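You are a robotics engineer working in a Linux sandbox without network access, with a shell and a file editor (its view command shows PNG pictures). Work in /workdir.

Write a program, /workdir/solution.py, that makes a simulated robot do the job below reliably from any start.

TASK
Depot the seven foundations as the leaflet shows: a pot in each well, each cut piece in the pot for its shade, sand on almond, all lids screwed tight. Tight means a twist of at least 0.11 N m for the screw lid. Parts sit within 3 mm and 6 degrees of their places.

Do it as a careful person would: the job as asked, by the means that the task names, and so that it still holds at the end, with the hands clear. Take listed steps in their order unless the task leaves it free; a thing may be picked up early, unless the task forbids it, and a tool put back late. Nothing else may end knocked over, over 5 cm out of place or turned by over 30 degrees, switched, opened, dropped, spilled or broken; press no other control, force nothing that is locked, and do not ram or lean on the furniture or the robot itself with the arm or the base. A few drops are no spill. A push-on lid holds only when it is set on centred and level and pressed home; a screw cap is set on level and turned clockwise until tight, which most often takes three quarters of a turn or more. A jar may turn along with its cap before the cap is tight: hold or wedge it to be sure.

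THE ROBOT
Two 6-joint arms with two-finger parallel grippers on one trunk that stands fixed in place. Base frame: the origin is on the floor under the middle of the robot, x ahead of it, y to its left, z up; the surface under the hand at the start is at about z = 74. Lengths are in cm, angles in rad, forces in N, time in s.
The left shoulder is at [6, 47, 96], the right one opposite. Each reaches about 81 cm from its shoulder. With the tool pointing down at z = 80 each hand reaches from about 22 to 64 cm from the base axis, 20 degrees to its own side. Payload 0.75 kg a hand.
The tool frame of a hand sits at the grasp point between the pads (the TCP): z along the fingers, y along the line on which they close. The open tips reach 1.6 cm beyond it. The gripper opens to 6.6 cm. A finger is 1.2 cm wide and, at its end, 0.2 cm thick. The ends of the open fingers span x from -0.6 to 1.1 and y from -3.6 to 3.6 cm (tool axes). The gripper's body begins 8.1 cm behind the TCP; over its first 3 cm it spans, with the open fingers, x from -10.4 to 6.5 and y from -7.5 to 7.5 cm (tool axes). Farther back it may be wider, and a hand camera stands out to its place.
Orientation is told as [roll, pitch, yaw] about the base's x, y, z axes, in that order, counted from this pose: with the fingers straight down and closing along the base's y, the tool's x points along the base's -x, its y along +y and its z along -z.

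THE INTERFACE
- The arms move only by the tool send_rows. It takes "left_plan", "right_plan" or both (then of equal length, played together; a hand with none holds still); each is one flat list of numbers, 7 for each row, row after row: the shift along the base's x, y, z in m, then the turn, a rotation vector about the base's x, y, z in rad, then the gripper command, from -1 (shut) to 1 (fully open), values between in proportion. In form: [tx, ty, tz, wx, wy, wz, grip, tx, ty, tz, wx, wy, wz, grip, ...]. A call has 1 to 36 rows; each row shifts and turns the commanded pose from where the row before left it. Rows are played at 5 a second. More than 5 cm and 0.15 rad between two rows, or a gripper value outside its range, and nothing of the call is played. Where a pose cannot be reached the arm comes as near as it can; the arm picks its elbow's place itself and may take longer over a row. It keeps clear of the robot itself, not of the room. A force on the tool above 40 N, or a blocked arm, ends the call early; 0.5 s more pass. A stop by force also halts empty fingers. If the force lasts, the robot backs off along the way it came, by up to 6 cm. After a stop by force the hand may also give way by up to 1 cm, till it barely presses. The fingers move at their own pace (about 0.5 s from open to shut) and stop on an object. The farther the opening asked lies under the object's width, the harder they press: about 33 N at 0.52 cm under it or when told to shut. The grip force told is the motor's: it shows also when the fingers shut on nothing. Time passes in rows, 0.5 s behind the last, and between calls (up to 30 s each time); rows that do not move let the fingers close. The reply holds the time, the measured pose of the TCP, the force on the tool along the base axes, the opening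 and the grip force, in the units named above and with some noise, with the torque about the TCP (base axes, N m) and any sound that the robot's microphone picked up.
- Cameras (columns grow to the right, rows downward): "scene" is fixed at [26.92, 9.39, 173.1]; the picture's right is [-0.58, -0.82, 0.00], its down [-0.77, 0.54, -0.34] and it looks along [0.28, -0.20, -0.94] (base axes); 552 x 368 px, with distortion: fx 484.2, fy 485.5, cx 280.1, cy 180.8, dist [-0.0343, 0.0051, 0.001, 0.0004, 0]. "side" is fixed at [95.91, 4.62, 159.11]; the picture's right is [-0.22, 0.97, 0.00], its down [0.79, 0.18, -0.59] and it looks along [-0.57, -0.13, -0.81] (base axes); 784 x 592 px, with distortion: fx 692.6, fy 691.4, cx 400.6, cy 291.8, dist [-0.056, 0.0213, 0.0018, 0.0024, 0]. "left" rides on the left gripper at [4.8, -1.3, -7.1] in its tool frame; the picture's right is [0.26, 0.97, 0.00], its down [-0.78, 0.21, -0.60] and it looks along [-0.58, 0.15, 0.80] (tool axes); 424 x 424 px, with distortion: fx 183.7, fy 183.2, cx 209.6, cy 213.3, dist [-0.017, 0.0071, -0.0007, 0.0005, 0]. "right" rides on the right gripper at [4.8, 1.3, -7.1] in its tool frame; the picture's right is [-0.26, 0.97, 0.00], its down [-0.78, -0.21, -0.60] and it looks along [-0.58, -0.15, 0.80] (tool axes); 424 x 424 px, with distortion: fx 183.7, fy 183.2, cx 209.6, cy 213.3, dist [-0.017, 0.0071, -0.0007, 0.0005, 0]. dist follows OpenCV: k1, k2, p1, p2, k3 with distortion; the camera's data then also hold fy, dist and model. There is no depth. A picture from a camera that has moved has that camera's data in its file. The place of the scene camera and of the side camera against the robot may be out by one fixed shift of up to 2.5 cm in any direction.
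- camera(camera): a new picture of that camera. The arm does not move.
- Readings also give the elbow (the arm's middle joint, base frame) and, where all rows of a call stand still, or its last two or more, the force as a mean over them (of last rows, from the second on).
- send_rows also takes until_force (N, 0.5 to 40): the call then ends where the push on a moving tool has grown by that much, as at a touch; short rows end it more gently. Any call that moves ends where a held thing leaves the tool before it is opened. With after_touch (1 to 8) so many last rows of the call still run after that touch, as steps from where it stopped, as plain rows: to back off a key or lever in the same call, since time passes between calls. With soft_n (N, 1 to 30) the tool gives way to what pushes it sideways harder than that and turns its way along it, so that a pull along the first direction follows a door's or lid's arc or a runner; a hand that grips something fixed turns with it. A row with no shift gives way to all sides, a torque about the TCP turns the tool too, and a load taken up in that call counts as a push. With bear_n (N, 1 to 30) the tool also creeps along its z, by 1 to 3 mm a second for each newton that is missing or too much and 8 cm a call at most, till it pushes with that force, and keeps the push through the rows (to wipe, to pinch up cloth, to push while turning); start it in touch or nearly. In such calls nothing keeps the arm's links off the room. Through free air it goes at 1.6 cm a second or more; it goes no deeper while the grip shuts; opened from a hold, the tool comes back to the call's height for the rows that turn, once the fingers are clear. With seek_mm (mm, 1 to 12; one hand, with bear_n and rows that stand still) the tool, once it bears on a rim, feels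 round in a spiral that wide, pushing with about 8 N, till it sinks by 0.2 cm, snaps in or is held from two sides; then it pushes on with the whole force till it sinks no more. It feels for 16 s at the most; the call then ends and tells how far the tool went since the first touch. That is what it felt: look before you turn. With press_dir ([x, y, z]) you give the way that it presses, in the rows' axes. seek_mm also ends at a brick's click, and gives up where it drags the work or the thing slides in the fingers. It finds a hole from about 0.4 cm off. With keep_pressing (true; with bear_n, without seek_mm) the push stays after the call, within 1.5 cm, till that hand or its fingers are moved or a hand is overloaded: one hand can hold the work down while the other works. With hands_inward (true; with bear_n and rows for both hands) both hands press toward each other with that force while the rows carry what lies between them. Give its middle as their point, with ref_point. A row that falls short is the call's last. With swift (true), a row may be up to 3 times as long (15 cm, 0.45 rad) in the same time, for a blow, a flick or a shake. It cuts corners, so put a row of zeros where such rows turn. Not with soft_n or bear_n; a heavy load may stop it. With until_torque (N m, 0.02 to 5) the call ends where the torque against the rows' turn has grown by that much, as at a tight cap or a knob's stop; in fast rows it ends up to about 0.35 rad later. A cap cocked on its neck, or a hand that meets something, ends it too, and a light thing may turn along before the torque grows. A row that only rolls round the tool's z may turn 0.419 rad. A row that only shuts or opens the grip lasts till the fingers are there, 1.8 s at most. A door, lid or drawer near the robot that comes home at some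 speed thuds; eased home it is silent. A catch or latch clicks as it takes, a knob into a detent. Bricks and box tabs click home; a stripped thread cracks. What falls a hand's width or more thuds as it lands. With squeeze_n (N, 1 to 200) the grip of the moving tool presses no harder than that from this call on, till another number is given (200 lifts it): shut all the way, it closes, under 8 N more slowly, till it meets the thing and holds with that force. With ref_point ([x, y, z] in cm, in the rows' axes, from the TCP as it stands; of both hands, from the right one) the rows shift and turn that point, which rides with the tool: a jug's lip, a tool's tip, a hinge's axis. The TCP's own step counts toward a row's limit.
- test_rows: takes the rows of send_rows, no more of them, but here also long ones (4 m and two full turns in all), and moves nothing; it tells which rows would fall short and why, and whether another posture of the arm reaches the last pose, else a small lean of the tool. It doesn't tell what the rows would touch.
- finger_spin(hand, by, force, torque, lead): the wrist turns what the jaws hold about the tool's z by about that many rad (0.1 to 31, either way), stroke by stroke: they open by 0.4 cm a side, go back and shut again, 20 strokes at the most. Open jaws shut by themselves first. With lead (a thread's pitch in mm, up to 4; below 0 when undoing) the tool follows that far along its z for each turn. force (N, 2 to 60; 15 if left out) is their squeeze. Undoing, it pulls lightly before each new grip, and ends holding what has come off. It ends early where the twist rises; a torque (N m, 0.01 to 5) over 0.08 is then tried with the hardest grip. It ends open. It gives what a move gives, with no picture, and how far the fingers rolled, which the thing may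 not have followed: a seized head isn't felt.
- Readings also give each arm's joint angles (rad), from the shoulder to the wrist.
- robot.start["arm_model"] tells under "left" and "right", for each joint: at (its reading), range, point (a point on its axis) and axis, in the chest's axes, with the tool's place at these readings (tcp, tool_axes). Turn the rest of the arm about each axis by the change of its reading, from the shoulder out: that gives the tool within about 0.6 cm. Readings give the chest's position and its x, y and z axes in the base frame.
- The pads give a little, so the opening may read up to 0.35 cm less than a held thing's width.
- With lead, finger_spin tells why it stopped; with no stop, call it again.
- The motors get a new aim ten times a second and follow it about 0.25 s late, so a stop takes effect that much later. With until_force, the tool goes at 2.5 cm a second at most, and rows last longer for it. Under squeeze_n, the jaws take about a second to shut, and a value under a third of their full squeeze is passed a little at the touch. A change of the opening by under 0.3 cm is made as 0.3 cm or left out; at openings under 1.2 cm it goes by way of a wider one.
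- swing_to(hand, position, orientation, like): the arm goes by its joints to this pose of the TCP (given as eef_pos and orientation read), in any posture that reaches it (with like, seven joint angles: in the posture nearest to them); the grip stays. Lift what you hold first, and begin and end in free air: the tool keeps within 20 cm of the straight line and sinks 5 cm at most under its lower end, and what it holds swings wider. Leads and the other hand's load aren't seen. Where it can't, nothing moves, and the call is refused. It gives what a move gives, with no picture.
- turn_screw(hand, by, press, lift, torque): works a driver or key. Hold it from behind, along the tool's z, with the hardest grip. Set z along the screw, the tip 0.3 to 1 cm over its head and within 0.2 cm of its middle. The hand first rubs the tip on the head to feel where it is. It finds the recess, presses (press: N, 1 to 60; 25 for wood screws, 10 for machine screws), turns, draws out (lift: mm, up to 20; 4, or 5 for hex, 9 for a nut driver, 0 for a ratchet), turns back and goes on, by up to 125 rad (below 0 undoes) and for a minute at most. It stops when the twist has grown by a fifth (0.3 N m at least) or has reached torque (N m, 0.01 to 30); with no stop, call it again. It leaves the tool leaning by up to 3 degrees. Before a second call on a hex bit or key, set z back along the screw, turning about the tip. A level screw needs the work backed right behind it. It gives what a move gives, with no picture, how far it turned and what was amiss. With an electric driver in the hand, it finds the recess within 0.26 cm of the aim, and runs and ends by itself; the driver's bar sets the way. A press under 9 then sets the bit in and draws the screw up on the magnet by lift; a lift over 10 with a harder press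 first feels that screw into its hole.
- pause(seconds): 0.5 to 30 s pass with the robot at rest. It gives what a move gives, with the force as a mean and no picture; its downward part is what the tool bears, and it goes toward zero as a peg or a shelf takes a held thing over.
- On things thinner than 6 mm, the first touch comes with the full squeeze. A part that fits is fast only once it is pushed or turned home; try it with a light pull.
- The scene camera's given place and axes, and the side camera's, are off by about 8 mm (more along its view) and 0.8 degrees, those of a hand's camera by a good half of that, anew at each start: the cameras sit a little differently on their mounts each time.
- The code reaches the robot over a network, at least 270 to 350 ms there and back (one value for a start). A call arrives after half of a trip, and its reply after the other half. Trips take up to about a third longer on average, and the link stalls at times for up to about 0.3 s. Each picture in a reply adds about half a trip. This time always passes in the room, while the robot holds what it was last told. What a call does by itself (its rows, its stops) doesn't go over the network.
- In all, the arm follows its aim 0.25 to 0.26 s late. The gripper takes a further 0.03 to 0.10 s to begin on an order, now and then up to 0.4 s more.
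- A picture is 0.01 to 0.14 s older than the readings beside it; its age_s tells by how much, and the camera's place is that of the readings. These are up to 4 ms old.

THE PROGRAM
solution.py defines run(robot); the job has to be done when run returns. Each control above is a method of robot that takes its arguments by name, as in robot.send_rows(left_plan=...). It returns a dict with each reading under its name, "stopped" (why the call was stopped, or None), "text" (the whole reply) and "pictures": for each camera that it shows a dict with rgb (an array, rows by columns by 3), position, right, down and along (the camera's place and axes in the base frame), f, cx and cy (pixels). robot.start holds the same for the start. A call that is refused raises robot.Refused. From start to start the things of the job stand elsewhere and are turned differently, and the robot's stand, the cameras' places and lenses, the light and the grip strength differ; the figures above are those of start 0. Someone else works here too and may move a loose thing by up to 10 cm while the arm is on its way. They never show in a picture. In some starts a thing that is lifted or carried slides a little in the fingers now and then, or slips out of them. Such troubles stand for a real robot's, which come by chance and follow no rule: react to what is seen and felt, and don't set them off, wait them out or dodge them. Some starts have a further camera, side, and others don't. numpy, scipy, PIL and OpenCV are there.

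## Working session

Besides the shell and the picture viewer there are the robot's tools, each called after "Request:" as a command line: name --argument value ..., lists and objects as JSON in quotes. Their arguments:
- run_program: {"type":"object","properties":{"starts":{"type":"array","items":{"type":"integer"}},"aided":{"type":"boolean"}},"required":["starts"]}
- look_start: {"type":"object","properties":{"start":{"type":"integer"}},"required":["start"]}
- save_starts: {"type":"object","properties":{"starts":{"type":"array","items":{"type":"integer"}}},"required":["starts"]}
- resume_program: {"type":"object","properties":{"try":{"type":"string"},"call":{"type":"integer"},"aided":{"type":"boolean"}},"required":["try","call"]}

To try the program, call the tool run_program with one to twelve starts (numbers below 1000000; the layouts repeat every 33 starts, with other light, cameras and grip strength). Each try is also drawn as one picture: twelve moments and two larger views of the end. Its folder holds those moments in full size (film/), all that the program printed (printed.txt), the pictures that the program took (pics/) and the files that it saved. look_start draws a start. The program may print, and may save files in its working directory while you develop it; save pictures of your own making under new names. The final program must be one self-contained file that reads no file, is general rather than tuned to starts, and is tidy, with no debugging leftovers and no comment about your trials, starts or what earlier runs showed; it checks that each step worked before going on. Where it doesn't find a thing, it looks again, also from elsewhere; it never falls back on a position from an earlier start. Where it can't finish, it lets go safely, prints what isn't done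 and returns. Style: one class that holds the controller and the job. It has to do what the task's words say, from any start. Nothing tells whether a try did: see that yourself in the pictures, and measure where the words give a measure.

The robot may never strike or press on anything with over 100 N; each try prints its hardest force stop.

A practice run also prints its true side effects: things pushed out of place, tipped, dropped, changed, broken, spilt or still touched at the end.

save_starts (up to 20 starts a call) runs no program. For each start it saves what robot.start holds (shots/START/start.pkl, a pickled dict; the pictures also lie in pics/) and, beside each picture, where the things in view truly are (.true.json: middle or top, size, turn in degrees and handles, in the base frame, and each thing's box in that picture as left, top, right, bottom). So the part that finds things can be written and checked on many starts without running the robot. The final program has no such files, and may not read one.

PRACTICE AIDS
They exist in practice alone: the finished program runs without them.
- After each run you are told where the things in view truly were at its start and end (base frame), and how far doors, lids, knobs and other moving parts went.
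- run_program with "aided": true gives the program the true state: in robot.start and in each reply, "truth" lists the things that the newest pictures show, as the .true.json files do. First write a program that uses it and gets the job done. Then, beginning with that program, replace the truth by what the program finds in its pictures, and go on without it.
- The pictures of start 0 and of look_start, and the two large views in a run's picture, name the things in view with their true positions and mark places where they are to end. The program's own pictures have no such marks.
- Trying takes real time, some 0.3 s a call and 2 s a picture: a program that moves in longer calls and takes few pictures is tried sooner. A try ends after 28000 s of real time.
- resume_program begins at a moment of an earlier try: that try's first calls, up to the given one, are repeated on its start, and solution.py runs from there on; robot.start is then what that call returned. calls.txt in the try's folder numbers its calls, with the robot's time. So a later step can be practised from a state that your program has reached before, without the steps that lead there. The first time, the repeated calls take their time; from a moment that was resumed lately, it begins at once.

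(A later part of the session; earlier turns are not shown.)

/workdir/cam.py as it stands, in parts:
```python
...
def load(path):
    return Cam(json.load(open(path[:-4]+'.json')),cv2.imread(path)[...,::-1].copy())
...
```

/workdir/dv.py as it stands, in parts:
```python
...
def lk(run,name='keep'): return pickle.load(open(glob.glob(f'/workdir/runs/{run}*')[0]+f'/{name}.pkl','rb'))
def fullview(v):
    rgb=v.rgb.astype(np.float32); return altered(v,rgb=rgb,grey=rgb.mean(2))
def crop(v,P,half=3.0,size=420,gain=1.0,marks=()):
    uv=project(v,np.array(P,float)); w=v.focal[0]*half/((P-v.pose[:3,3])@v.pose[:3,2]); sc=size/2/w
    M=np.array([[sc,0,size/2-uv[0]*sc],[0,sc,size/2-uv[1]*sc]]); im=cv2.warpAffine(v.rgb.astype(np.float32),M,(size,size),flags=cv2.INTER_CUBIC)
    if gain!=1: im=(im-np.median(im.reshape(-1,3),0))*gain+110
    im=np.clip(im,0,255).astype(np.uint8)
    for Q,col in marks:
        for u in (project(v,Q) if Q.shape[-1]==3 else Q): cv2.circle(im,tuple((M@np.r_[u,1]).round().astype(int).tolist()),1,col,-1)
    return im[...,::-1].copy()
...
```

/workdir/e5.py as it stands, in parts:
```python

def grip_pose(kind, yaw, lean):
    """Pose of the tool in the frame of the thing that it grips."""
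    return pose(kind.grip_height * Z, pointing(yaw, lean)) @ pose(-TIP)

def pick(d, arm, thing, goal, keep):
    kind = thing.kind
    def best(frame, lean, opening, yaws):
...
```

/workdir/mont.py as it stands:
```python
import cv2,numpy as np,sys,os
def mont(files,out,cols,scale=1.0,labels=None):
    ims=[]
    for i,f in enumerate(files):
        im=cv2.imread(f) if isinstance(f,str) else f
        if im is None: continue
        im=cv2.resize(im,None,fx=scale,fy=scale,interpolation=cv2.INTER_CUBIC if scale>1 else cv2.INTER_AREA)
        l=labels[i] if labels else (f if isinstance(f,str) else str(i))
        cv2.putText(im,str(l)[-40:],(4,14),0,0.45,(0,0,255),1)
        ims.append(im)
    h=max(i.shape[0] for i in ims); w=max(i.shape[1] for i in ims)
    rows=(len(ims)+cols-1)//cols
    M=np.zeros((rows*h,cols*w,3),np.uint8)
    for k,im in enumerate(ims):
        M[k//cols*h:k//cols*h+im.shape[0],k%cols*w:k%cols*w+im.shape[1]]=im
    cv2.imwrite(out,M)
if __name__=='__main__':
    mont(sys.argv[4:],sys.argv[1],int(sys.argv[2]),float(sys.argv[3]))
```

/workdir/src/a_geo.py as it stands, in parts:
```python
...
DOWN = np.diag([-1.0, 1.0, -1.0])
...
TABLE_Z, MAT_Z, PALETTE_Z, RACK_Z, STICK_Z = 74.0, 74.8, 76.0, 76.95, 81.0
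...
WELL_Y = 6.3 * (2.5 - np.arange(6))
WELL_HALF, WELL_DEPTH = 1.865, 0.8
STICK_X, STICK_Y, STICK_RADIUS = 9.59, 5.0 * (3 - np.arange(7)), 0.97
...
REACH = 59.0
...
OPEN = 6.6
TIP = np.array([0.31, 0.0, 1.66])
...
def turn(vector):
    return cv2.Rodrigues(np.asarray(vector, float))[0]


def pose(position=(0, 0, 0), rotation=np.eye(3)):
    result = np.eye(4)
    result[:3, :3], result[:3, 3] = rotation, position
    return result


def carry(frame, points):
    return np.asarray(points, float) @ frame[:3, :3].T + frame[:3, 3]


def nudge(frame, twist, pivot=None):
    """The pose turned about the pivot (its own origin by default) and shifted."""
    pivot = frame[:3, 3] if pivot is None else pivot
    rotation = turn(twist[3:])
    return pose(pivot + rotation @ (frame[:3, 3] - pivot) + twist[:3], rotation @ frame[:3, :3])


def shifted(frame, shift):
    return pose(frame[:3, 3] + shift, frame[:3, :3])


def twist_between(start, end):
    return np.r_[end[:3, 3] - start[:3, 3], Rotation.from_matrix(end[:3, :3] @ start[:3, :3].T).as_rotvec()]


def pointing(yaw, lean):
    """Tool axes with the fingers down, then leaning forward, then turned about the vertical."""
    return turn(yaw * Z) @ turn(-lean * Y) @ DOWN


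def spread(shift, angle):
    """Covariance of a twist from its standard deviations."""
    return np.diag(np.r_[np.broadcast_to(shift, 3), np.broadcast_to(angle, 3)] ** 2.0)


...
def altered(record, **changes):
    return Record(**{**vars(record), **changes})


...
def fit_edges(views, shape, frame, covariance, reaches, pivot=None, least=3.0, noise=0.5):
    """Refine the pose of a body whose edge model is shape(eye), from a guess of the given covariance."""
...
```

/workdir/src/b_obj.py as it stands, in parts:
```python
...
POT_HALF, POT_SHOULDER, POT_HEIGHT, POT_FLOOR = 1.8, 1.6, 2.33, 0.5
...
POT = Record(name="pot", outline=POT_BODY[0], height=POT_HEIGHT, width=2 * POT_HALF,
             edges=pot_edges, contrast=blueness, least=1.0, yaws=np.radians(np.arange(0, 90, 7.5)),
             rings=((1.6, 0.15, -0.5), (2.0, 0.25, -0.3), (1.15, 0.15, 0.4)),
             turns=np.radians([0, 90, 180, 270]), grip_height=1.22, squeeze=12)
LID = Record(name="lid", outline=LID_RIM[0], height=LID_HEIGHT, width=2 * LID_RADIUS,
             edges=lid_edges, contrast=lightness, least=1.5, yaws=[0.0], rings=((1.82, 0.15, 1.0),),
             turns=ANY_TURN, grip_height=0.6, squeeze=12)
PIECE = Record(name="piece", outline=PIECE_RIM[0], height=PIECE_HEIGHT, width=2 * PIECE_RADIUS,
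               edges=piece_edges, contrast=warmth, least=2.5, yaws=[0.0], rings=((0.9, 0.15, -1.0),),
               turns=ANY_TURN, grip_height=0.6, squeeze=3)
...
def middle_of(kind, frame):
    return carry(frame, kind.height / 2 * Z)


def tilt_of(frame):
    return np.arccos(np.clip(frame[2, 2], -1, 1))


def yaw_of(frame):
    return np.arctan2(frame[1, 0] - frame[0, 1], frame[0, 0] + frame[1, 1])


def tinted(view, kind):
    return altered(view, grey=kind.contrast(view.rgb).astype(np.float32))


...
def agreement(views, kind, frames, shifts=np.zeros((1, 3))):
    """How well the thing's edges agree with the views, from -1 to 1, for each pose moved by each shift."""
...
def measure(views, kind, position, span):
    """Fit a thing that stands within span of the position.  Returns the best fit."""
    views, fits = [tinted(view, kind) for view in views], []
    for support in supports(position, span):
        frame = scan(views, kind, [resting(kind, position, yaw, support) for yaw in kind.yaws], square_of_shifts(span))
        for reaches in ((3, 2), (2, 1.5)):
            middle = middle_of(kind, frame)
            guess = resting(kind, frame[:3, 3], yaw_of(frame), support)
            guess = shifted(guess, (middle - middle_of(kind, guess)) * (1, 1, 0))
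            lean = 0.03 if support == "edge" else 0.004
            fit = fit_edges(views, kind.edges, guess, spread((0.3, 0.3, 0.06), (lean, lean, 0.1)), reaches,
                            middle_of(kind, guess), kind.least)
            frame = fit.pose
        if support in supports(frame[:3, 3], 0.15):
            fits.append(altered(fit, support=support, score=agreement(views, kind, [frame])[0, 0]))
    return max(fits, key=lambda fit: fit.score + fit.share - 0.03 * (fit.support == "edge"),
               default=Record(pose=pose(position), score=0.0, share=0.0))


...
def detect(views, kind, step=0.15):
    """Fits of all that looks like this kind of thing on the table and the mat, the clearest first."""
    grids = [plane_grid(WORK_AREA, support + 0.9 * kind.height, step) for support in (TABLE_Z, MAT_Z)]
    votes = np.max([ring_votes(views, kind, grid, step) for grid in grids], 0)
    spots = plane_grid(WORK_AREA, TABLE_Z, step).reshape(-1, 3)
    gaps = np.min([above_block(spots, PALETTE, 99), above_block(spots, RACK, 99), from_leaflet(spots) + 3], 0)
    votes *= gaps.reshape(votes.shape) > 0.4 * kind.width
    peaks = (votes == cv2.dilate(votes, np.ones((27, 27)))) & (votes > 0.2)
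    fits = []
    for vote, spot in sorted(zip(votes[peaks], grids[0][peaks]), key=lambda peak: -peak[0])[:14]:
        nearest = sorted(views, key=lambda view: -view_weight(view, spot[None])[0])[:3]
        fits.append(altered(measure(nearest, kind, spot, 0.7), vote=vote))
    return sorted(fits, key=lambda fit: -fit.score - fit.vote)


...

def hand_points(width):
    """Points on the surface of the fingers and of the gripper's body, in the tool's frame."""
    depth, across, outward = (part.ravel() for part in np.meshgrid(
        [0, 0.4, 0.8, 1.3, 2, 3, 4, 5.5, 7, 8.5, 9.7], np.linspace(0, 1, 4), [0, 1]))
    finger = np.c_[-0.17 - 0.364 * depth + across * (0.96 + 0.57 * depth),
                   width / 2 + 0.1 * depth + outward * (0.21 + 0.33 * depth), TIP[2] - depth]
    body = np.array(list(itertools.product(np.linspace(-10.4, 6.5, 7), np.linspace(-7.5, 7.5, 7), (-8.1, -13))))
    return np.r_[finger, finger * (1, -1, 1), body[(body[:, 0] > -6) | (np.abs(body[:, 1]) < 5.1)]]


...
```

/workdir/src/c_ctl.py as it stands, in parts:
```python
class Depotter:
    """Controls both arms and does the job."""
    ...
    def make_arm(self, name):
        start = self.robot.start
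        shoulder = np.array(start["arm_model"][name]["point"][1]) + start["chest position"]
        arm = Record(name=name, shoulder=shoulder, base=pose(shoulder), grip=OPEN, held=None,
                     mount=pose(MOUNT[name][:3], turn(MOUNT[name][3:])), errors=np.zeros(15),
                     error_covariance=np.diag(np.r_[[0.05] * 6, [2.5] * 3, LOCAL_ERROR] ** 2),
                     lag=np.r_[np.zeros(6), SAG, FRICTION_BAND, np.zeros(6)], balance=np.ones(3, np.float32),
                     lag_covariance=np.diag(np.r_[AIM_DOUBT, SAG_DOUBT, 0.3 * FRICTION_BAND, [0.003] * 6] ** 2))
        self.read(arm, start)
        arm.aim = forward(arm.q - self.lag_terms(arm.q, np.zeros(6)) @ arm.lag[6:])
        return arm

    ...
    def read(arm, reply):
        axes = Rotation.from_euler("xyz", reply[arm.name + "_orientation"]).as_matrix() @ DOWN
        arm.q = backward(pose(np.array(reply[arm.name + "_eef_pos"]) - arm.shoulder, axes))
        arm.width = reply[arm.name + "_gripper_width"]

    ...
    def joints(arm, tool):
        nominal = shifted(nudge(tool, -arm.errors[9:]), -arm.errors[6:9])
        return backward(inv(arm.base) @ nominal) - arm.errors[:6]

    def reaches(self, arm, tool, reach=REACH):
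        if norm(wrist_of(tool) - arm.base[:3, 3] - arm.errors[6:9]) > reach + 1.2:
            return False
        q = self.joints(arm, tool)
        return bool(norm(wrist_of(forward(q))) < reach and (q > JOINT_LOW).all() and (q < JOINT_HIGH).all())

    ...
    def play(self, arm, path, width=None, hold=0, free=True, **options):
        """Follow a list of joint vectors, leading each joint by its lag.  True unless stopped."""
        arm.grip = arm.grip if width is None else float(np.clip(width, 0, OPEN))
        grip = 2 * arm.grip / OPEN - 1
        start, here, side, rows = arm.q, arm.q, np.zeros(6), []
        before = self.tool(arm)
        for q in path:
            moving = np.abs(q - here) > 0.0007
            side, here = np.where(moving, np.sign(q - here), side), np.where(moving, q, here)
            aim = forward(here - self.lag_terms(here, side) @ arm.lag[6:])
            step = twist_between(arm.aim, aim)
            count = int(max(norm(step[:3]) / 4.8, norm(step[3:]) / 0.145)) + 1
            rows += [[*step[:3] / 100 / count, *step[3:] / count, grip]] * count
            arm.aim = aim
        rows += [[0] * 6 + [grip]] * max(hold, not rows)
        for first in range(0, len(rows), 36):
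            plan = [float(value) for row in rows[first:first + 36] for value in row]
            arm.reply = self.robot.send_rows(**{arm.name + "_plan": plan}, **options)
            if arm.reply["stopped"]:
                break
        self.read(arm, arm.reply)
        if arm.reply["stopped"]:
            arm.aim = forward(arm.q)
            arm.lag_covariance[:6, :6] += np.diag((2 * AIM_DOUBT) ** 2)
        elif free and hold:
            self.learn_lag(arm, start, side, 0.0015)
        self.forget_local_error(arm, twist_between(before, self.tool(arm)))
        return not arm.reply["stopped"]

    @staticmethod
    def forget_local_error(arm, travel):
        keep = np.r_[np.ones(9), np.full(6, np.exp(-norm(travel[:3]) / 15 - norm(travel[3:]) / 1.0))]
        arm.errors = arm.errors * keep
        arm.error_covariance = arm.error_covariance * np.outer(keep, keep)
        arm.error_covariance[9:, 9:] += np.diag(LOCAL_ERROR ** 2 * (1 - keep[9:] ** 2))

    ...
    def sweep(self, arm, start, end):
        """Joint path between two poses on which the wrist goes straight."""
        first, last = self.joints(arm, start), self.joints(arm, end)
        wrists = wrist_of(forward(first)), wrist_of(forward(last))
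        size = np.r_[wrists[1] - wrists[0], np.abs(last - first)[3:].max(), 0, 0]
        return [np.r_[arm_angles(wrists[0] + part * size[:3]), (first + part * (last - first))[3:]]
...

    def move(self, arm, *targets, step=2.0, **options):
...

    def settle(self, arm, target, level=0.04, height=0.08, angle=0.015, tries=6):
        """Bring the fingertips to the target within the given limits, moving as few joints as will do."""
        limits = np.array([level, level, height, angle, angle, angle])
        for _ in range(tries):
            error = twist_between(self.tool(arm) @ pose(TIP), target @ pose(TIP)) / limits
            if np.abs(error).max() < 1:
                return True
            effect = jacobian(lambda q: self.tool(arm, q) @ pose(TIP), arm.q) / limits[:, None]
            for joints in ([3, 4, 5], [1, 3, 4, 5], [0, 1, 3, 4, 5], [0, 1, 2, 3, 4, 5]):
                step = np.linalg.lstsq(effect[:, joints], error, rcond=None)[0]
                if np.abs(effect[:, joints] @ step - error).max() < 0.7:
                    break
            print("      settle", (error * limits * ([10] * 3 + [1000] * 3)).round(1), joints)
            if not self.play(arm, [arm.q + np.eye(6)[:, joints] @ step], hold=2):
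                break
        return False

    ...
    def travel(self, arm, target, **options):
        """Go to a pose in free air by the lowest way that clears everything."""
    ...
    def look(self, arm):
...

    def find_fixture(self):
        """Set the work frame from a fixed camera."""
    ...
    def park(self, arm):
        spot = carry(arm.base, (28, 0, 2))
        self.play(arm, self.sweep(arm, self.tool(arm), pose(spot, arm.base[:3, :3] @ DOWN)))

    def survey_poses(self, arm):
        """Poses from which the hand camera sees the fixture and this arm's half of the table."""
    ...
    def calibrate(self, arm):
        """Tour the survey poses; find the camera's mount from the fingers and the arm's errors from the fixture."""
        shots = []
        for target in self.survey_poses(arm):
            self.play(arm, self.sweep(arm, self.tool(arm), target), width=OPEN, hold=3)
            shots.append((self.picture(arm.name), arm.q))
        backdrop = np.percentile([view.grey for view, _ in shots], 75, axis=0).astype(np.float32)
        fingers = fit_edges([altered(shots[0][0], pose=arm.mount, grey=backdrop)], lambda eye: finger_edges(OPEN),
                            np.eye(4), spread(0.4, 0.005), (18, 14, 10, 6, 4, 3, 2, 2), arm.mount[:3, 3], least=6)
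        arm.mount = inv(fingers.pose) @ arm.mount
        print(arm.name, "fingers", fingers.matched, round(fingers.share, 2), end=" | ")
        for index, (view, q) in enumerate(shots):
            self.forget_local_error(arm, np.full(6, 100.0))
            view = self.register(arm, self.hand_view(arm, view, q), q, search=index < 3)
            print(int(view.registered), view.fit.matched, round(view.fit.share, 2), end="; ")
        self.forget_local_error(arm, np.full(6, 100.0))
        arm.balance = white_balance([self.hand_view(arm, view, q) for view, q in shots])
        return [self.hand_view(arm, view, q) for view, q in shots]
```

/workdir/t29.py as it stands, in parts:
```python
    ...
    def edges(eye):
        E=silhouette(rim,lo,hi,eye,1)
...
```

```bash
cd /workdir && python - <<'E'
p='src/b_obj.py'; s=open(p).read()
s=s.replace('''            fits.append(altered(fit, support=support, score=agreement(views, kind, [frame])[0, 0]))
    return max(fits, key=lambda fit: fit.score + fit.share - 0.03 * (fit.support == "edge"),
               default=Record(pose=pose(position), score=0.0, share=0.0))
''','''            fits.append(altered(fit, score=fit.share + agreement(views, kind, [frame])[0, 0] - 0.03 * (support == "edge")))
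    return max(fits, key=lambda fit: fit.score, default=Record(pose=pose(position), score=0.0))
''')
s=s.replace('''        fits.append(altered(measure(nearest, kind, spot, 0.7), vote=vote))
    return sorted(fits, key=lambda fit: -fit.score - fit.vote)
''','''        fits.append(altered(measure(nearest, kind, spot, 0.7), vote=vote))
    return sorted((fit for fit in fits if fit.score + fit.vote > kind.clear + 0.35), key=lambda fit: -fit.score - fit.vote)
''')
s=s.replace("least=1.0, yaws","least=1.0, clear=0.68, yaws").replace("least=1.5, yaws","least=1.5, clear=1.0, yaws").replace("least=2.5, yaws","least=2.5, clear=0.7, yaws")
s=s.replace('''def hand_points(width):''','''def grip_pose(kind, yaw, lean):
    """Pose of the tool in the frame of the thing that it grips."""
    return pose(kind.grip_height * Z, pointing(yaw, lean)) @ pose(-TIP)


def hand_points(width):''')
s+='''

class Lost(Exception):
    """A thing is not where it was thought to be."""
'''
open(p,'w').write(s)
p='src/c_ctl.py'; s=open(p).read()
s=s.replace('''            print("      settle", (error * limits * ([10] * 3 + [1000] * 3)).round(1), joints)''','''            print("      settle", (error * limits * ([10] * 3 + [1000] * 3)).round(1), joints)  #DBG''')
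s=s.replace('''end=" | ")''','''end=" | ")  #DBG''').replace('''end="; ")''','''end="; ")  #DBG''')
s=s.replace('''        self.forget_local_error(arm, twist_between(before, self.tool(arm)))
        return not arm.reply["stopped"]
''','''        self.forget_local_error(arm, twist_between(before, self.tool(arm)))
        if arm.reply["stopped"]: print("      STOPPED", arm.reply["stopped"], arm.width)  #DBG
        if arm.held and arm.width < arm.held.kind.width - 0.6:
            raise Lost
        return not arm.reply["stopped"]
''')
s=s.replace("grip=OPEN, held=None,","grip=OPEN, held=None, parked=False,")
s=s.replace('''        spot = carry(arm.base, (28, 0, 2))
        self.play(arm, self.sweep(arm, self.tool(arm), pose(spot, arm.base[:3, :3] @ DOWN)))
''','''        if not arm.parked:
            self.travel(arm, arm.base @ pose((28, 0, 2), DOWN), hold=0)
            arm.parked = True

    def take_turn(self, arm):
        """Clear the table for this arm."""
        self.park(self.right if arm is self.left else self.left)
        arm.parked = False
''')
s=s.replace('''        shots = []
        for target in self.survey_poses(arm):''','''        self.take_turn(arm)
        shots = []
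        for target in self.survey_poses(arm):''')
open(p,'w').write(s)
E
cat > src/d_job.py <<'E'

    # ------------------------------------------------------------ finding things

    def of_kind(self, kind):
        return [thing for thing in self.things if thing.kind is kind]

    def discover(self, views, kind):
        """Add what the views show of a kind and is not yet known, up to six things."""
        for fit in detect(views, kind):
            gaps = [norm(thing.pose[:2, 3] - fit.pose[:2, 3]) for thing in self.things]
            if len(self.of_kind(kind)) < len(WELL_Y) and min(gaps, default=99) > 2.5:
                self.things.append(Record(kind=kind, pose=fit.pose, done=False))
                print("found", kind.name, fit.pose[:3, 3].round(1), round(np.degrees(tilt_of(fit.pose))), round(fit.score, 2))  #DBG

    def prepare(self):
        self.find_fixture()
        views = self.calibrate(self.left) + self.calibrate(self.right)
        self.pieces = [Record(kind=PIECE, pose=pose((STICK_X, y, STICK_Z)), done=False) for y in STICK_Y]
        self.things += self.pieces
        self.discover(views, POT)
        self.discover(views, LID)

    # ------------------------------------------------------------ planning

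    def stance(self, arm, kind, frame, lean, opening, ignore):
        """Cost and yaw of the best way to hold the hand about a thing in this pose, or None."""
        options, hand = [], hand_points(opening)
        for yaw in kind.turns:
            tool = frame @ grip_pose(kind, yaw, lean)
            if self.reaches(arm, tool, REACH - 0.4) and self.reaches(arm, shifted(tool, 3.5 * Z)):
                room, headroom = self.room(carry(tool, hand), ignore), self.headroom(carry(tool, hand))
                if room > 0.25 and headroom > 0.03:
                    options.append((abs(self.joints(arm, tool)[5]) - min(room, 1.2) - 3 * min(headroom, 0.4), yaw))
        return min(options, default=None)

    def plan(self, arm, thing, goal, ignore=()):
        """The least slanted grip with which the arm can take the thing and set it down at the goal, or None."""
        kind, ignore = thing.kind, [thing, *ignore]
        for lean in np.radians(np.arange(0, 55, 3)):
            give = self.stance(arm, kind, goal, lean, kind.width + 0.8, ignore)
            take = give and self.stance(arm, kind, thing.pose, lean, kind.width + 1.4, ignore)
            if take:
                return Record(arm=arm, lean=lean, grip=grip_pose(kind, take[1], lean),
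                              goal=goal @ pose(rotation=turn((give[1] - take[1]) * Z)))
        return None

    def best_plan(self, thing, goal, ignore=()):
        plans = [self.plan(arm, thing, goal, ignore) for arm in self.arms]
        return min(filter(None, plans), key=lambda plan: plan.lean, default=None)

    # ------------------------------------------------------------ taking and letting go

    def sight(self, view, thing):
        """Correct the pose of a thing that lies right before the camera."""
        kind = thing.kind
        if kind is PIECE:
            fit = fit_edges([tinted(view, kind)], kind.edges, thing.pose, spread((0.1, 0.1, 0.05), 0.003), (3, 2, 1.5), least=kind.least)
            fit.score = fit.share + agreement([tinted(view, kind)], kind, [fit.pose])[0, 0]
        else:
            fit = measure([view], kind, thing.pose[:3, 3], 0.8)
        print("   sight", kind.name, round(fit.score, 2), fit.pose[:3, 3] - thing.pose[:3, 3], view.fit.matched)  #DBG
        self.note("sight", view, kind, fit.pose)  #DBG
        if fit.score < kind.clear:
            raise Lost
        change = yaw_of(thing.pose) - yaw_of(fit.pose)
        thing.pose = fit.pose @ pose(rotation=turn((np.round(change / (np.pi / 2)) * np.pi / 2 if kind is POT else change) * Z))

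    def pick(self, arm, thing, grip):
        kind = thing.kind
        self.take_turn(arm)
        self.travel(arm, shifted(thing.pose @ grip, (kind.height + 1.3) * Z), width=OPEN if kind is not PIECE else 4.5)
        self.sight(self.look(arm), thing)
        tool = thing.pose @ grip
        self.move(arm, shifted(tool, (kind.height - kind.grip_height + 0.6) * Z), tool, width=kind.width + 1.4, hold=2)
        self.settle(arm, tool, 0.1, 0.08, 0.025)
        arm.hold = inv(self.tool(arm)) @ thing.pose
        arm.hold[1, 3] = 0
        arm.held = thing
        self.play(arm, [], width=0, hold=1, free=False, squeeze_n=kind.squeeze)
        print("   grip", arm.width, arm.reply[arm.name + "_grip_force"])  #DBG
        self.move(arm, shifted(self.tool(arm), 2.0 * Z), hold=2)

    def check_hold(self, arm, view):
        """Measure how the held thing sits in the fingers."""
        kind = arm.held.kind
        seen = tinted(altered(view, pose=arm.mount), kind)
        fit = fit_edges([seen], kind.edges, arm.hold, spread((0.15, 0.08, 0.15), (0.015, 0.04, 0.02)), (4, 3, 2, 1.5),
                        middle_of(kind, arm.hold), kind.least)
        score = fit.share + agreement([seen], kind, [fit.pose])[0, 0]
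        print("   hold", round(score, 2), fit.twist, np.sqrt(np.diag(fit.covariance)), view.fit.matched, view.fit.twist)  #DBG
        self.note("hold", view, kind, self.tool(arm) @ fit.pose)  #DBG
        if score > kind.clear:
            arm.hold = fit.pose

    def let_go(self, arm, gap=0.8):
        thing, arm.held = arm.held, None
        thing.pose = self.tool(arm) @ arm.hold
        self.play(arm, [], width=thing.kind.width + gap, hold=1, free=False)
        self.move(arm, shifted(self.tool(arm), 3.0 * Z), hold=2)

    def held_error(self, arm, goal):
        """The twist that would bring the held thing to the goal."""
        return twist_between(self.tool(arm) @ arm.hold, goal)

    def bring(self, arm, goal, height):
        """Carry the held thing to the given height above the goal."""
        self.travel(arm, shifted(goal, height * Z) @ inv(arm.hold))

    def insert_pot(self, arm, goal, offset=np.zeros(3)):
        """Dip one corner into the well, push it into the well's corner, then level the pot and lower it."""
        inward = np.sign(arm.base[:3, 3] - goal[:3, 3]) * (1, 1, 0)
        corner = goal[:3, 3] + POT_HALF * inward

        def slanted(slant, push, height):
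            frame = nudge(goal, np.r_[push * inward + height * Z + offset, slant * np.cross(Z, inward)], corner)
            return frame @ inv(arm.hold)

        self.travel(arm, slanted(0.1, -0.25, WELL_DEPTH + 0.9))
        view = self.look(arm)
        self.note("over", view, POT, self.tool(arm) @ arm.hold)  #DBG
        self.move(arm, slanted(0.1, -0.25, WELL_DEPTH + 0.2), hold=2)
        self.settle(arm, slanted(0.1, -0.25, WELL_DEPTH + 0.2), 0.12, 0.15, 0.02)
        for stage in ((0.1, -0.25, WELL_DEPTH - 0.5), (0.1, 0.25, WELL_DEPTH - 0.6), (0, 0.2, -0.1), (0, 0, -0.2)):
            self.move(arm, slanted(*stage), step=0.4, hold=1, free=False)
            print("      stage", stage, twist_between(self.tool(arm), slanted(*stage)), arm.reply[arm.name + "_ft_force"])  #DBG
        error = self.held_error(arm, goal)
        print("   inserted", error)  #DBG
        return error[2] > -0.25
E
cat > src/z_rec.py <<'E'


import pickle, traceback, base64, zlib, copy
KINDS = {k.name: k for k in (POT, LID, PIECE)}
class Rec:
    def __init__(s, robot):
        s.r = robot; s.start = robot.start; s.Refused = robot.Refused; s.log = []; s.n = 0; s.truth = None
    def __getattr__(s, name):
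        def call(**kw):
            out = getattr(s.r, name)(**kw); s.n += 1
            s.truth = out.get('truth') or s.truth
            s.log.append((name, kw, {k: v for k, v in out.items() if k != 'pictures'})); return out
        return call
KEEP = {'notes': [], 'ckpt': {}}
def _note(self, label, view, kind=None, frame=None):
    KEEP['notes'].append((label, altered(view, rgb=np.clip(view.rgb, 0, 255).round().astype(np.uint8), grey=None), kind and kind.name, frame, self.robot.n))
def _checkpoint(self, label):
    state = {k: v for k, v in vars(self).items() if k != 'robot'}
    for t in self.things + getattr(self, 'pieces', []): t.kind = getattr(t.kind, 'name', t.kind)
    KEEP['ckpt'][label] = (self.robot.n, pickle.dumps(state))
    for t in self.things + getattr(self, 'pieces', []): t.kind = KINDS.get(t.kind, t.kind) if isinstance(t.kind, str) else t.kind
    print('== checkpoint', label, self.robot.n)
Depotter.note = _note; Depotter.checkpoint = _checkpoint
def restore(robot):
    d = Depotter.__new__(Depotter); n, state = pickle.loads(zlib.decompress(base64.b64decode(STATE)))
    vars(d).update(pickle.loads(state)); d.robot = robot; robot.n = n
    for t in d.things + d.pieces: t.kind = KINDS[t.kind] if isinstance(t.kind, str) else t.kind
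    return d
np.set_printoptions(precision=3, suppress=True, linewidth=200)
def run(robot):
    rec = Rec(robot)
    try:
        main(rec, KEEP)
    except Exception:
        traceback.print_exc(file=__import__('sys').stdout)
    pickle.dump(rec.log, open('log.pkl', 'wb')); pickle.dump(KEEP, open('keep.pkl', 'wb'))
E
cat > mk.sh <<'E'
#!/bin/bash
# usage: mk.sh main.py [RUN LABEL] -> practice build (optionally with embedded checkpoint state)
cd /workdir; cat src/a_geo.py src/b_*.py src/c_*.py src/d_*.py $1 src/z_rec.py 2>/dev/null > solution.py
if [ -n "$2" ]; then python - <<P
import pickle,glob,zlib,base64
d=glob.glob('/workdir/runs/$2*')[0]; c=pickle.load(open(d+'/keep.pkl','rb'))['ckpt']['$3']
open('solution.py','a').write('STATE=%r\n'%base64.b64encode(zlib.compress(pickle.dumps(c))).decode()); print('resume',d,'call',c[0])
P
fi
python -c "import ast;ast.parse(open('/workdir/solution.py').read())"; wc -l solution.py
E
cat > e8.py <<'E'


def main(robot, keep):
    d = Depotter(robot); d.prepare(); d.checkpoint('ready')
    pots = sorted(d.of_kind(POT), key=lambda t: t.pose[1, 3])
    for thing, well in ((pots[0], 5), (pots[1], 2), (pots[2], 0)):
        goal = pose((0, WELL_Y[well], PALETTE_Z - WELL_DEPTH))
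        plan = d.best_plan(thing, goal)
        if not plan: print('no plan'); continue
        arm = plan.arm; print('plan', arm.name, np.degrees(plan.lean), thing.pose[:3, 3], well)
        d.pick(arm, thing, plan.grip); d.check_hold(arm, d.look(arm)); d.checkpoint(f'held{well}')
        d.insert_pot(arm, plan.goal); d.let_go(arm); d.note('placed', d.look(arm), POT, goal); thing.pose = goal
    d.checkpoint('pots')
    for k, well in ((2, 2), (5, 5), (6, 5)):
        thing = d.pieces[k]
        goal = pose((0, WELL_Y[well], PALETTE_Z - WELL_DEPTH + 2.4 - 0.2))
        pot = min(d.of_kind(POT), key=lambda t: norm(t.pose[:3, 3] - goal[:3, 3]))
        plan = d.best_plan(thing, goal, [pot])
        if not plan: print('no plan'); continue
        arm = plan.arm; print('plan', arm.name, np.degrees(plan.lean), thing.pose[:3, 3], well)
        d.pick(arm, thing, plan.grip); d.check_hold(arm, d.look(arm))
        d.bring(arm, plan.goal, 1.2); d.check_hold(arm, d.look(arm))
        tool = plan.goal @ inv(arm.hold)
        tool = shifted(tool, (PALETTE_Z - WELL_DEPTH + 2.4 + 0.15 - carry(tool, hand_points(1.8))[:, 2].min()) * Z)
        d.move(arm, tool, step=0.7, hold=2); d.settle(arm, tool, 0.08, 0.1, 0.03)
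        d.check_hold(arm, d.look(arm)); print('   at', d.held_error(arm, goal)); d.checkpoint(f'piece{k}')
        d.let_go(arm, 0.7); thing.pose = pose((0, WELL_Y[well], PALETTE_Z - WELL_DEPTH + POT_FLOOR + (k == 6) * 0.93))
        d.note('placed', d.look(arm), PIECE, thing.pose)
    d.checkpoint('pieces')
E
./mk.sh e8.py
cat > t21.py <<'E'
from dv import *
K=lk(sys.argv[1]); o=[]; L=[]
KD={'pot':POT,'lid':LID,'piece':PIECE}
sel=sys.argv[2].split(',') if len(sys.argv)>2 and sys.argv[2] else None
rng=[int(a) for a in sys.argv[3].split(':')] if len(sys.argv)>3 else (0,1e9)
size=int(sys.argv[4]) if len(sys.argv)>4 else 260
for label,v,kn,T,n in K['notes']:
    if T is None or not rng[0]<=n<=rng[1] or (sel and not all(s in (label,kn) for s in sel)): continue
    v=fullview(v); k=KD[kn]; E=k.edges(carry(inv(T),v.pose[:3,3]))
    o.append(crop(v,middle_of(k,T),3.4 if kn!='piece' else 2.6,size,1.2,[(carry(T,E[::3,:3]),(255,0,0))])); L.append(f'{label} {n}')
mont(o,'v/a.png',1600//size,labels=L)
E
```

```text
1078 solution.py
```

Request:
run_program --starts '[34]' --aided true

```text
start 34: the program ran to its end; ended at 277 s after 141 calls; force stops 0; side effects: none; picture: runs/013_start34/film.png
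truly, at the start (base frame, cm): square pot middle [38.2, 28.5, 75.2], turned 169.0 degrees; square pot middle [55.5, 17.5, 76.0], turned -122.0 degrees; square pot middle [64.1, 27.9, 75.2], turned -36.0 degrees; square pot middle [36.1, -6.5, 76.0], turned -145.0 degrees; square pot middle [33.3, 6.4, 76.0], turned 92.0 degrees; square pot middle [31.2, -26.2, 75.6], turned 103.0 degrees; cut cocoa piece middle [57.6, 9.5, 81.6], turned -90.0 degrees; cut chestnut piece middle [57.6, 4.5, 81.5], turned -90.0 degrees; cut amber piece middle [57.6, -0.5, 81.5], turned -90.0 degrees; cut toffee piece middle [57.6, -5.5, 81.5], turned -90.0 degrees; cut honey piece middle [57.6, -10.5, 81.5], turned -90.0 degrees; cut almond piece middle [57.6, -15.5, 81.5], turned -90.0 degrees; cut sand piece middle [57.6, -20.5, 81.5], turned -90.0 degrees; screw lid middle [60.1, -33.1, 75.1], turned 7.0 degrees; screw lid middle [49.1, -28.1, 75.3], turned 61.0 degrees; screw lid middle [43.2, -29.8, 75.3], turned -90.0 degrees
truly, at the end (base frame, cm): square pot middle [38.2, 28.5, 75.2], turned 169.0 degrees; square pot middle [55.5, 17.5, 76.0], turned -122.0 degrees; square pot middle [64.1, 27.9, 75.2], turned -36.0 degrees; square pot middle [48.0, -2.3, 76.4], turned -90.0 degrees; square pot middle [48.0, 10.2, 76.4], turned -180.0 degrees; square pot middle [47.9, -21.3, 76.4], turned 0.0 degrees; cut cocoa piece middle [57.6, 9.5, 81.6], turned -90.0 degrees; cut chestnut piece middle [57.6, 4.5, 81.5], turned -90.0 degrees; cut amber piece middle [47.8, -2.3, 76.2], turned -95.0 degrees; cut toffee piece middle [57.6, -5.5, 81.5], turned -90.0 degrees; cut honey piece middle [57.6, -10.5, 81.5], turned -90.0 degrees; cut almond piece middle [47.7, -21.3, 76.2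], turned -90.0 degrees; cut sand piece middle [47.8, -21.3, 77.1], turned -16.0 degrees; screw lid middle [60.1, -33.1, 75.1], turned 7.0 degrees; screw lid middle [49.1, -28.1, 75.3], turned 61.0 degrees; screw lid middle [43.2, -29.8, 75.3], turned -90.0 degrees
2  0.007 -0.002]
== checkpoint pots 90
plan left 33.0 [ 9.59  5.   81.  ] 2
   sight piece 1.22 [ 0.167 -0.105  0.068] 32
      settle [-2.2 -2.2  0.2 -2.8  4.6 -0.7] [3, 4, 5]
   grip 1.68 4.2
   hold 1.54 [-0.105  0.015  0.031  0.     0.006 -0.   ] [0.045 0.023 0.093 0.014 0.023 0.019] 28 [ 0.014 -0.     0.015 -0.001 -0.    -0.002]
   hold 1.55 [-0.02   0.005  0.014 -0.002 -0.005  0.002] [0.044 0.022 0.092 0.014 0.024 0.019] 105 [ 0.099 -0.009  0.03   0.001  0.008  0.001]
      settle [-1.2  1.  -3.9  4.6  2.3  1.1] [1, 3, 4, 5]
      settle [-0.2  0.3 -2.6  2.1 -2.4  2.5] [1, 3, 4, 5]
   hold 1.59 [ 0.004 -0.003 -0.002 -0.001 -0.008  0.001] [0.044 0.022 0.093 0.014 0.023 0.019] 91 [ 0.029 -0.012  0.012  0.003  0.005  0.002]
   at [ 0.034 -0.01  -0.109  0.005  0.005  0.004]
== checkpoint piece2 103
plan right 9.0 [  9.59 -10.    81.  ] 5
   sight piece 1.32 [ 0.008 -0.005  0.025] 34
      settle [ 1.8 -2.4  0.3 -5.2 -1.4 -3.4] [3, 4, 5]
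   grip 1.72 2.7
   hold 0.89 [-0.159  0.012 -0.029 -0.001 -0.013  0.   ] [0.055 0.026 0.077 0.015 0.038 0.02 ] 32 [ 0.001 -0.018  0.009 -0.001 -0.001  0.   ]
   hold 1.58 [-0.072 -0.017  0.057 -0.001  0.006  0.   ] [0.025 0.014 0.046 0.015 0.032 0.02 ] 63 [-0.081  0.012  0.042 -0.002 -0.    -0.   ]
      settle [-1.9 -0.4 -2.9 -3.4  7.3 -0.4] [1, 3, 4, 5]
      settle [ 0.6 -0.8 -1.  -5.2 -3.8 -1.7] [1, 3, 4, 5]
   hold 1.54 [-0.047 -0.023  0.107 -0.001  0.006  0.   ] [0.025 0.011 0.046 0.015 0.031 0.02 ] 53 [-0.002 -0.006  0.001 -0.003  0.    -0.002]
   at [-0.03  -0.079  0.162 -0.004 -0.01  -0.003]
== checkpoint piece5 120
plan right 0.0 [  9.59 -15.    81.  ] 5
   sight piece 1.12 [-0.018  0.016  0.001] 69
      settle [ 0.4  0.3  3.2 -0.3  0.2 -4.9] [1, 3, 4, 5]
      settle [ 1.4  1.4  3.4  3.2 -3.6  2.2] [1, 3, 4, 5]
      settle [-1.  -0.1 -2.  -4.3  8.8  1.8] [1, 3, 4, 5]
      settle [-0.7 -0.3 -3.1 -3.8  6.7 -3.4] [1, 3, 4, 5]
      settle [-1.1 -0.6 -2.8 -5.   8.   5.6] [1, 3, 4, 5]
   grip 1.72 2.3
   hold 0.25 [0.104 0.055 0.078 0.    0.001 0.   ] [0.056 0.038 0.133 0.015 0.04  0.02 ] 60 [-0.031  0.002  0.056 -0.    -0.002  0.001]
   hold 1.13 [-0.215 -0.021 -0.146 -0.001 -0.007 -0.   ] [0.034 0.015 0.049 0.015 0.037 0.02 ] 98 [-0.029  0.021 -0.044 -0.006 -0.003 -0.001]
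   hold 0.87 [ 0.009 -0.001  0.036  0.    -0.004 -0.   ] [0.052 0.021 0.069 0.015 0.038 0.02 ] 69 [ 0.013  0.019  0.012 -0.    -0.001 -0.   ]
   at [ 0.02   0.082  0.204  0.004  0.007 -1.302]
== checkpoint piece6 138
== checkpoint pieces 141
```

```bash
cd /workdir && head -75 runs/013_start34/printed.txt | cut -c1-220; python t21.py 013; head -5 runs/013_start34/calls.txt | cut -c1-200
```

```text
left fingers 111 0.99 | 1 199 0.88; 1 244 0.88; 1 275 0.85; 1 282 0.82; 1 105 0.86; 1 65 0.98; 1 107 0.86; 1 213 0.87; right fingers 110 0.98 | 1 238 0.87; 1 250 0.89; 1 308 0.89; 1 267 0.76; 1 118 0.73; 0 30 0.37; 1 92 
found pot [-11.9  -1.   74.9] 0 1.67
found pot [-14.7  11.9  74.9] 0 1.58
found pot [-16.5 -20.7  74.6] 14 1.49
found pot [16.2 33.4 74.1] 0 1.06
found pot [-9.7 34.  74.1] 0 1.05
found lid [  1.3 -31.7  74. ] 0 1.73
found lid [-19.2 -13.9  74.1] 0 1.69
found lid [ 11.9 -27.4  74.9] 25 1.6
found lid [  1.1 -22.6  75. ] 0 1.53
found lid [ -4.8 -24.3  74.9] 0 1.4
found lid [-9.5 -9.1 74.8] 0 1.38
== checkpoint ready 35
plan right 0.0 [-16.506 -20.668  74.583] 5
   sight pot 1.34 [ 0.045  0.054 -0.084] 113
      settle [ 2.2  1.1  0.1  1.9 -4.6  0.3] [3, 4, 5]
   grip 3.56 10.2
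   hold 1.25 [ 0.021 -0.014 -0.089 -0.018  0.005 -0.   ] [0.007 0.006 0.014 0.006 0.004 0.005] 65 [-0.036  0.    -0.002  0.001  0.001 -0.001]
== checkpoint held5 42
      settle [ 1.4  0.9  0.4  5.7 -7.1 -4.6] [3, 4, 5]
      settle [-2.2 -1.5 -0.1 -5.4  7.2  4.5] [3, 4, 5]
      stage (0.1, -0.25, 0.30000000000000004) [-0.032 -0.028 -0.093 -0.     0.002 -0.004] [-1.3, -1.3, 3.5]
      stage (0.1, 0.25, 0.20000000000000007) [-0.235 -0.177  0.036 -0.003  0.003 -0.004] [9.4, 6.3, -3.5]
      stage (0, 0.2, -0.1) [-0.088 -0.067 -0.189 -0.002  0.009  0.002] [-4.0, -3.2, 1.3]
      stage (0, 0, -0.2) [ 0.033  0.1   -0.27   0.001  0.004  0.001] [-7.0, -4.8, 4.1]
   inserted [ 0.022  0.102 -0.069  0.001  0.004  0.001]
plan right 12.000000000000002 [-11.893  -1.001  74.865] 2
   sight pot 1.63 [ 0.06   0.045 -0.016] 169
      settle [-0.6 -1.2 -1.6 -1.8  5.7 -1.8] [1, 3, 4, 5]
      settle [ 1.6 -0.6  0.4  1.2 -4.3 -2.6] [3, 4, 5]
   grip 3.56 10.6
   hold 1.52 [ 0.058 -0.004 -0.048 -0.002  0.001 -0.003] [0.007 0.005 0.012 0.005 0.003 0.005] 116 [-0.008 -0.015 -0.03   0.002 -0.004  0.001]
== checkpoint held2 62
      stage (0.1, -0.25, 0.30000000000000004) [-0.081 -0.126 -0.202 -0.006  0.003  0.004] [-9.4, -9.3, 2.7]
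      stage (0.1, 0.25, 0.20000000000000007) [-0.227 -0.223  0.02  -0.011  0.007  0.004] [12.3, 12.2, -4.5]
      stage (0, 0.2, -0.1) [-0.083 -0.13  -0.27  -0.011  0.009  0.   ] [-6.3, -5.9, 1.8]
      stage (0, 0, -0.2) [-0.049 -0.084 -0.331 -0.004  0.004 -0.002] [-10.9, -10.9, 4.9]
   inserted [-0.059 -0.096 -0.131 -0.004  0.004 -0.002]
plan left 0.0 [-14.668  11.932  74.896] 0
   sight pot 1.66 [ 0.034 -0.054 -0.099] 135
      settle [-1.7 -1.7  1.1 -2.   1.2 -2.6] [1, 3, 4, 5]
   grip 3.56 10.5
   hold 1.56 [ 0.049  0.024 -0.035 -0.006 -0.001 -0.001] [0.008 0.006 0.016 0.006 0.004 0.006] 86 [ 0.026 -0.048  0.019 -0.001  0.002 -0.   ]
== checkpoint held0 80
      stage (0.1, -0.25, 0.30000000000000004) [-0.034  0.011 -0.105  0.001  0.001  0.003] [0.1, -1.8, 2.8]
      stage (0.1, 0.25, 0.20000000000000007) [-0.282  0.19  -0.026  0.007  0.011 -0.003] [11.2, -10.0, -5.9]
      stage (0, 0.2, -0.1) [-0.187  0.133 -0.148  0.002  0.007  0.003] [-6.9, 5.9, 2.3]
      stage (0, 0, -0.2) [-0.087  0.033 -0.229  0.002  0.007 -0.002] [-6.8, 6.3, 4.4]
   inserted [-0.107  0.039 -0.026  0.002  0.007 -0.002]
== checkpoint pots 90
plan left 33.0 [ 9.59  5.   81.  ] 2
   sight piece 1.22 [ 0.167 -0.105  0.068] 32
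      settle [-2.2 -2.2  0.2 -2.8  4.6 -0.7] [3, 4, 5]
   grip 1.68 4.2
   hold 1.54 [-0.105  0.015  0.031  0.     0.006 -0.   ] [0.045 0.023 0.093 0.014 0.023 0.019] 28 [ 0.014 -0.     0.015 -0.001 -0.    -0.002]
   hold 1.55 [-0.02   0.005  0.014 -0.002 -0.005  0.002] [0.044 0.022 0.092 0.014 0.024 0.019] 105 [ 0.099 -0.009  0.03   0.001  0.008  0.001]
      settle [-1.2  1.  -3.9  4.6  2.3  1.1] [1, 3, 4, 5]
      settle [-0.2  0.3 -2.6  2.1 -2.4  2.5] [1, 3, 4, 5]
   hold 1.59 [ 0.004 -0.003 -0.002 -0.001 -0.008  0.001] [0.044 0.022 0.093 0.014 0.023 0.019] 91 [ 0.029 -0.012  0.012  0.003  0.005  0.002]
   at [ 0.034 -0.01  -0.109  0.005  0.005  0.004]
== checkpoint piece2 103
plan right 9.0 [  9.59 -10.    81.  ] 5
   sight piece 1.32 [ 0.008 -0.005  0.025] 34
      settle [ 1.8 -2.4  0.3 -5.2 -1.4 -3.4] [3, 4, 5]
   grip 1.72 2.7
   hold 0.89 [-0.159  0.012 -0.029 -0.001 -0.013  0.   ] [0.055 0.026 0.077 0.015 0.038 0.02 ] 32 [ 0.001 -0.018  0.009 -0.001 -0.001  0.   ]
   hold 1.58 [-0.072 -0.017  0.057 -0.001  0.006  0.   ] [0.025 0.014 0.046 0.015 0.032 0.02 ] 63 [-0.081  0.012  0.042 -0.002 -0.    -0.   ]
      settle [-1.9 -0.4 -2.9 -3.4  7.3 -0.4] [1, 3, 4, 5]
      settle [ 0.6 -0.8 -1.  -5.2 -3.8 -1.7] [1, 3, 4, 5]
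   hold 1.54 [-0.047 -0.023  0.107 -0.001  0.006  0.   ] [0.025 0.011 0.046 0.015 0.031 0.02 ] 53 [-0.002 -0.006  0.001 -0.003  0.    -0.002]
   at [-0.03  -0.079  0.162 -0.004 -0.01  -0.003]
== checkpoint piece5 120
plan right 0.0 [  9.59 -15.    81.  ] 5
   sight piece 1.12 [-0.018  0.016  0.001] 69
      settle [ 0.4  0.3  3.2 -0.3  0.2 -4.9] [1, 3, 4, 5]
1 0.2 s camera
2 3.8 s send_rows
3 7.0 s send_rows
4 7.3 s camera
5 10.9 s send_rows
```

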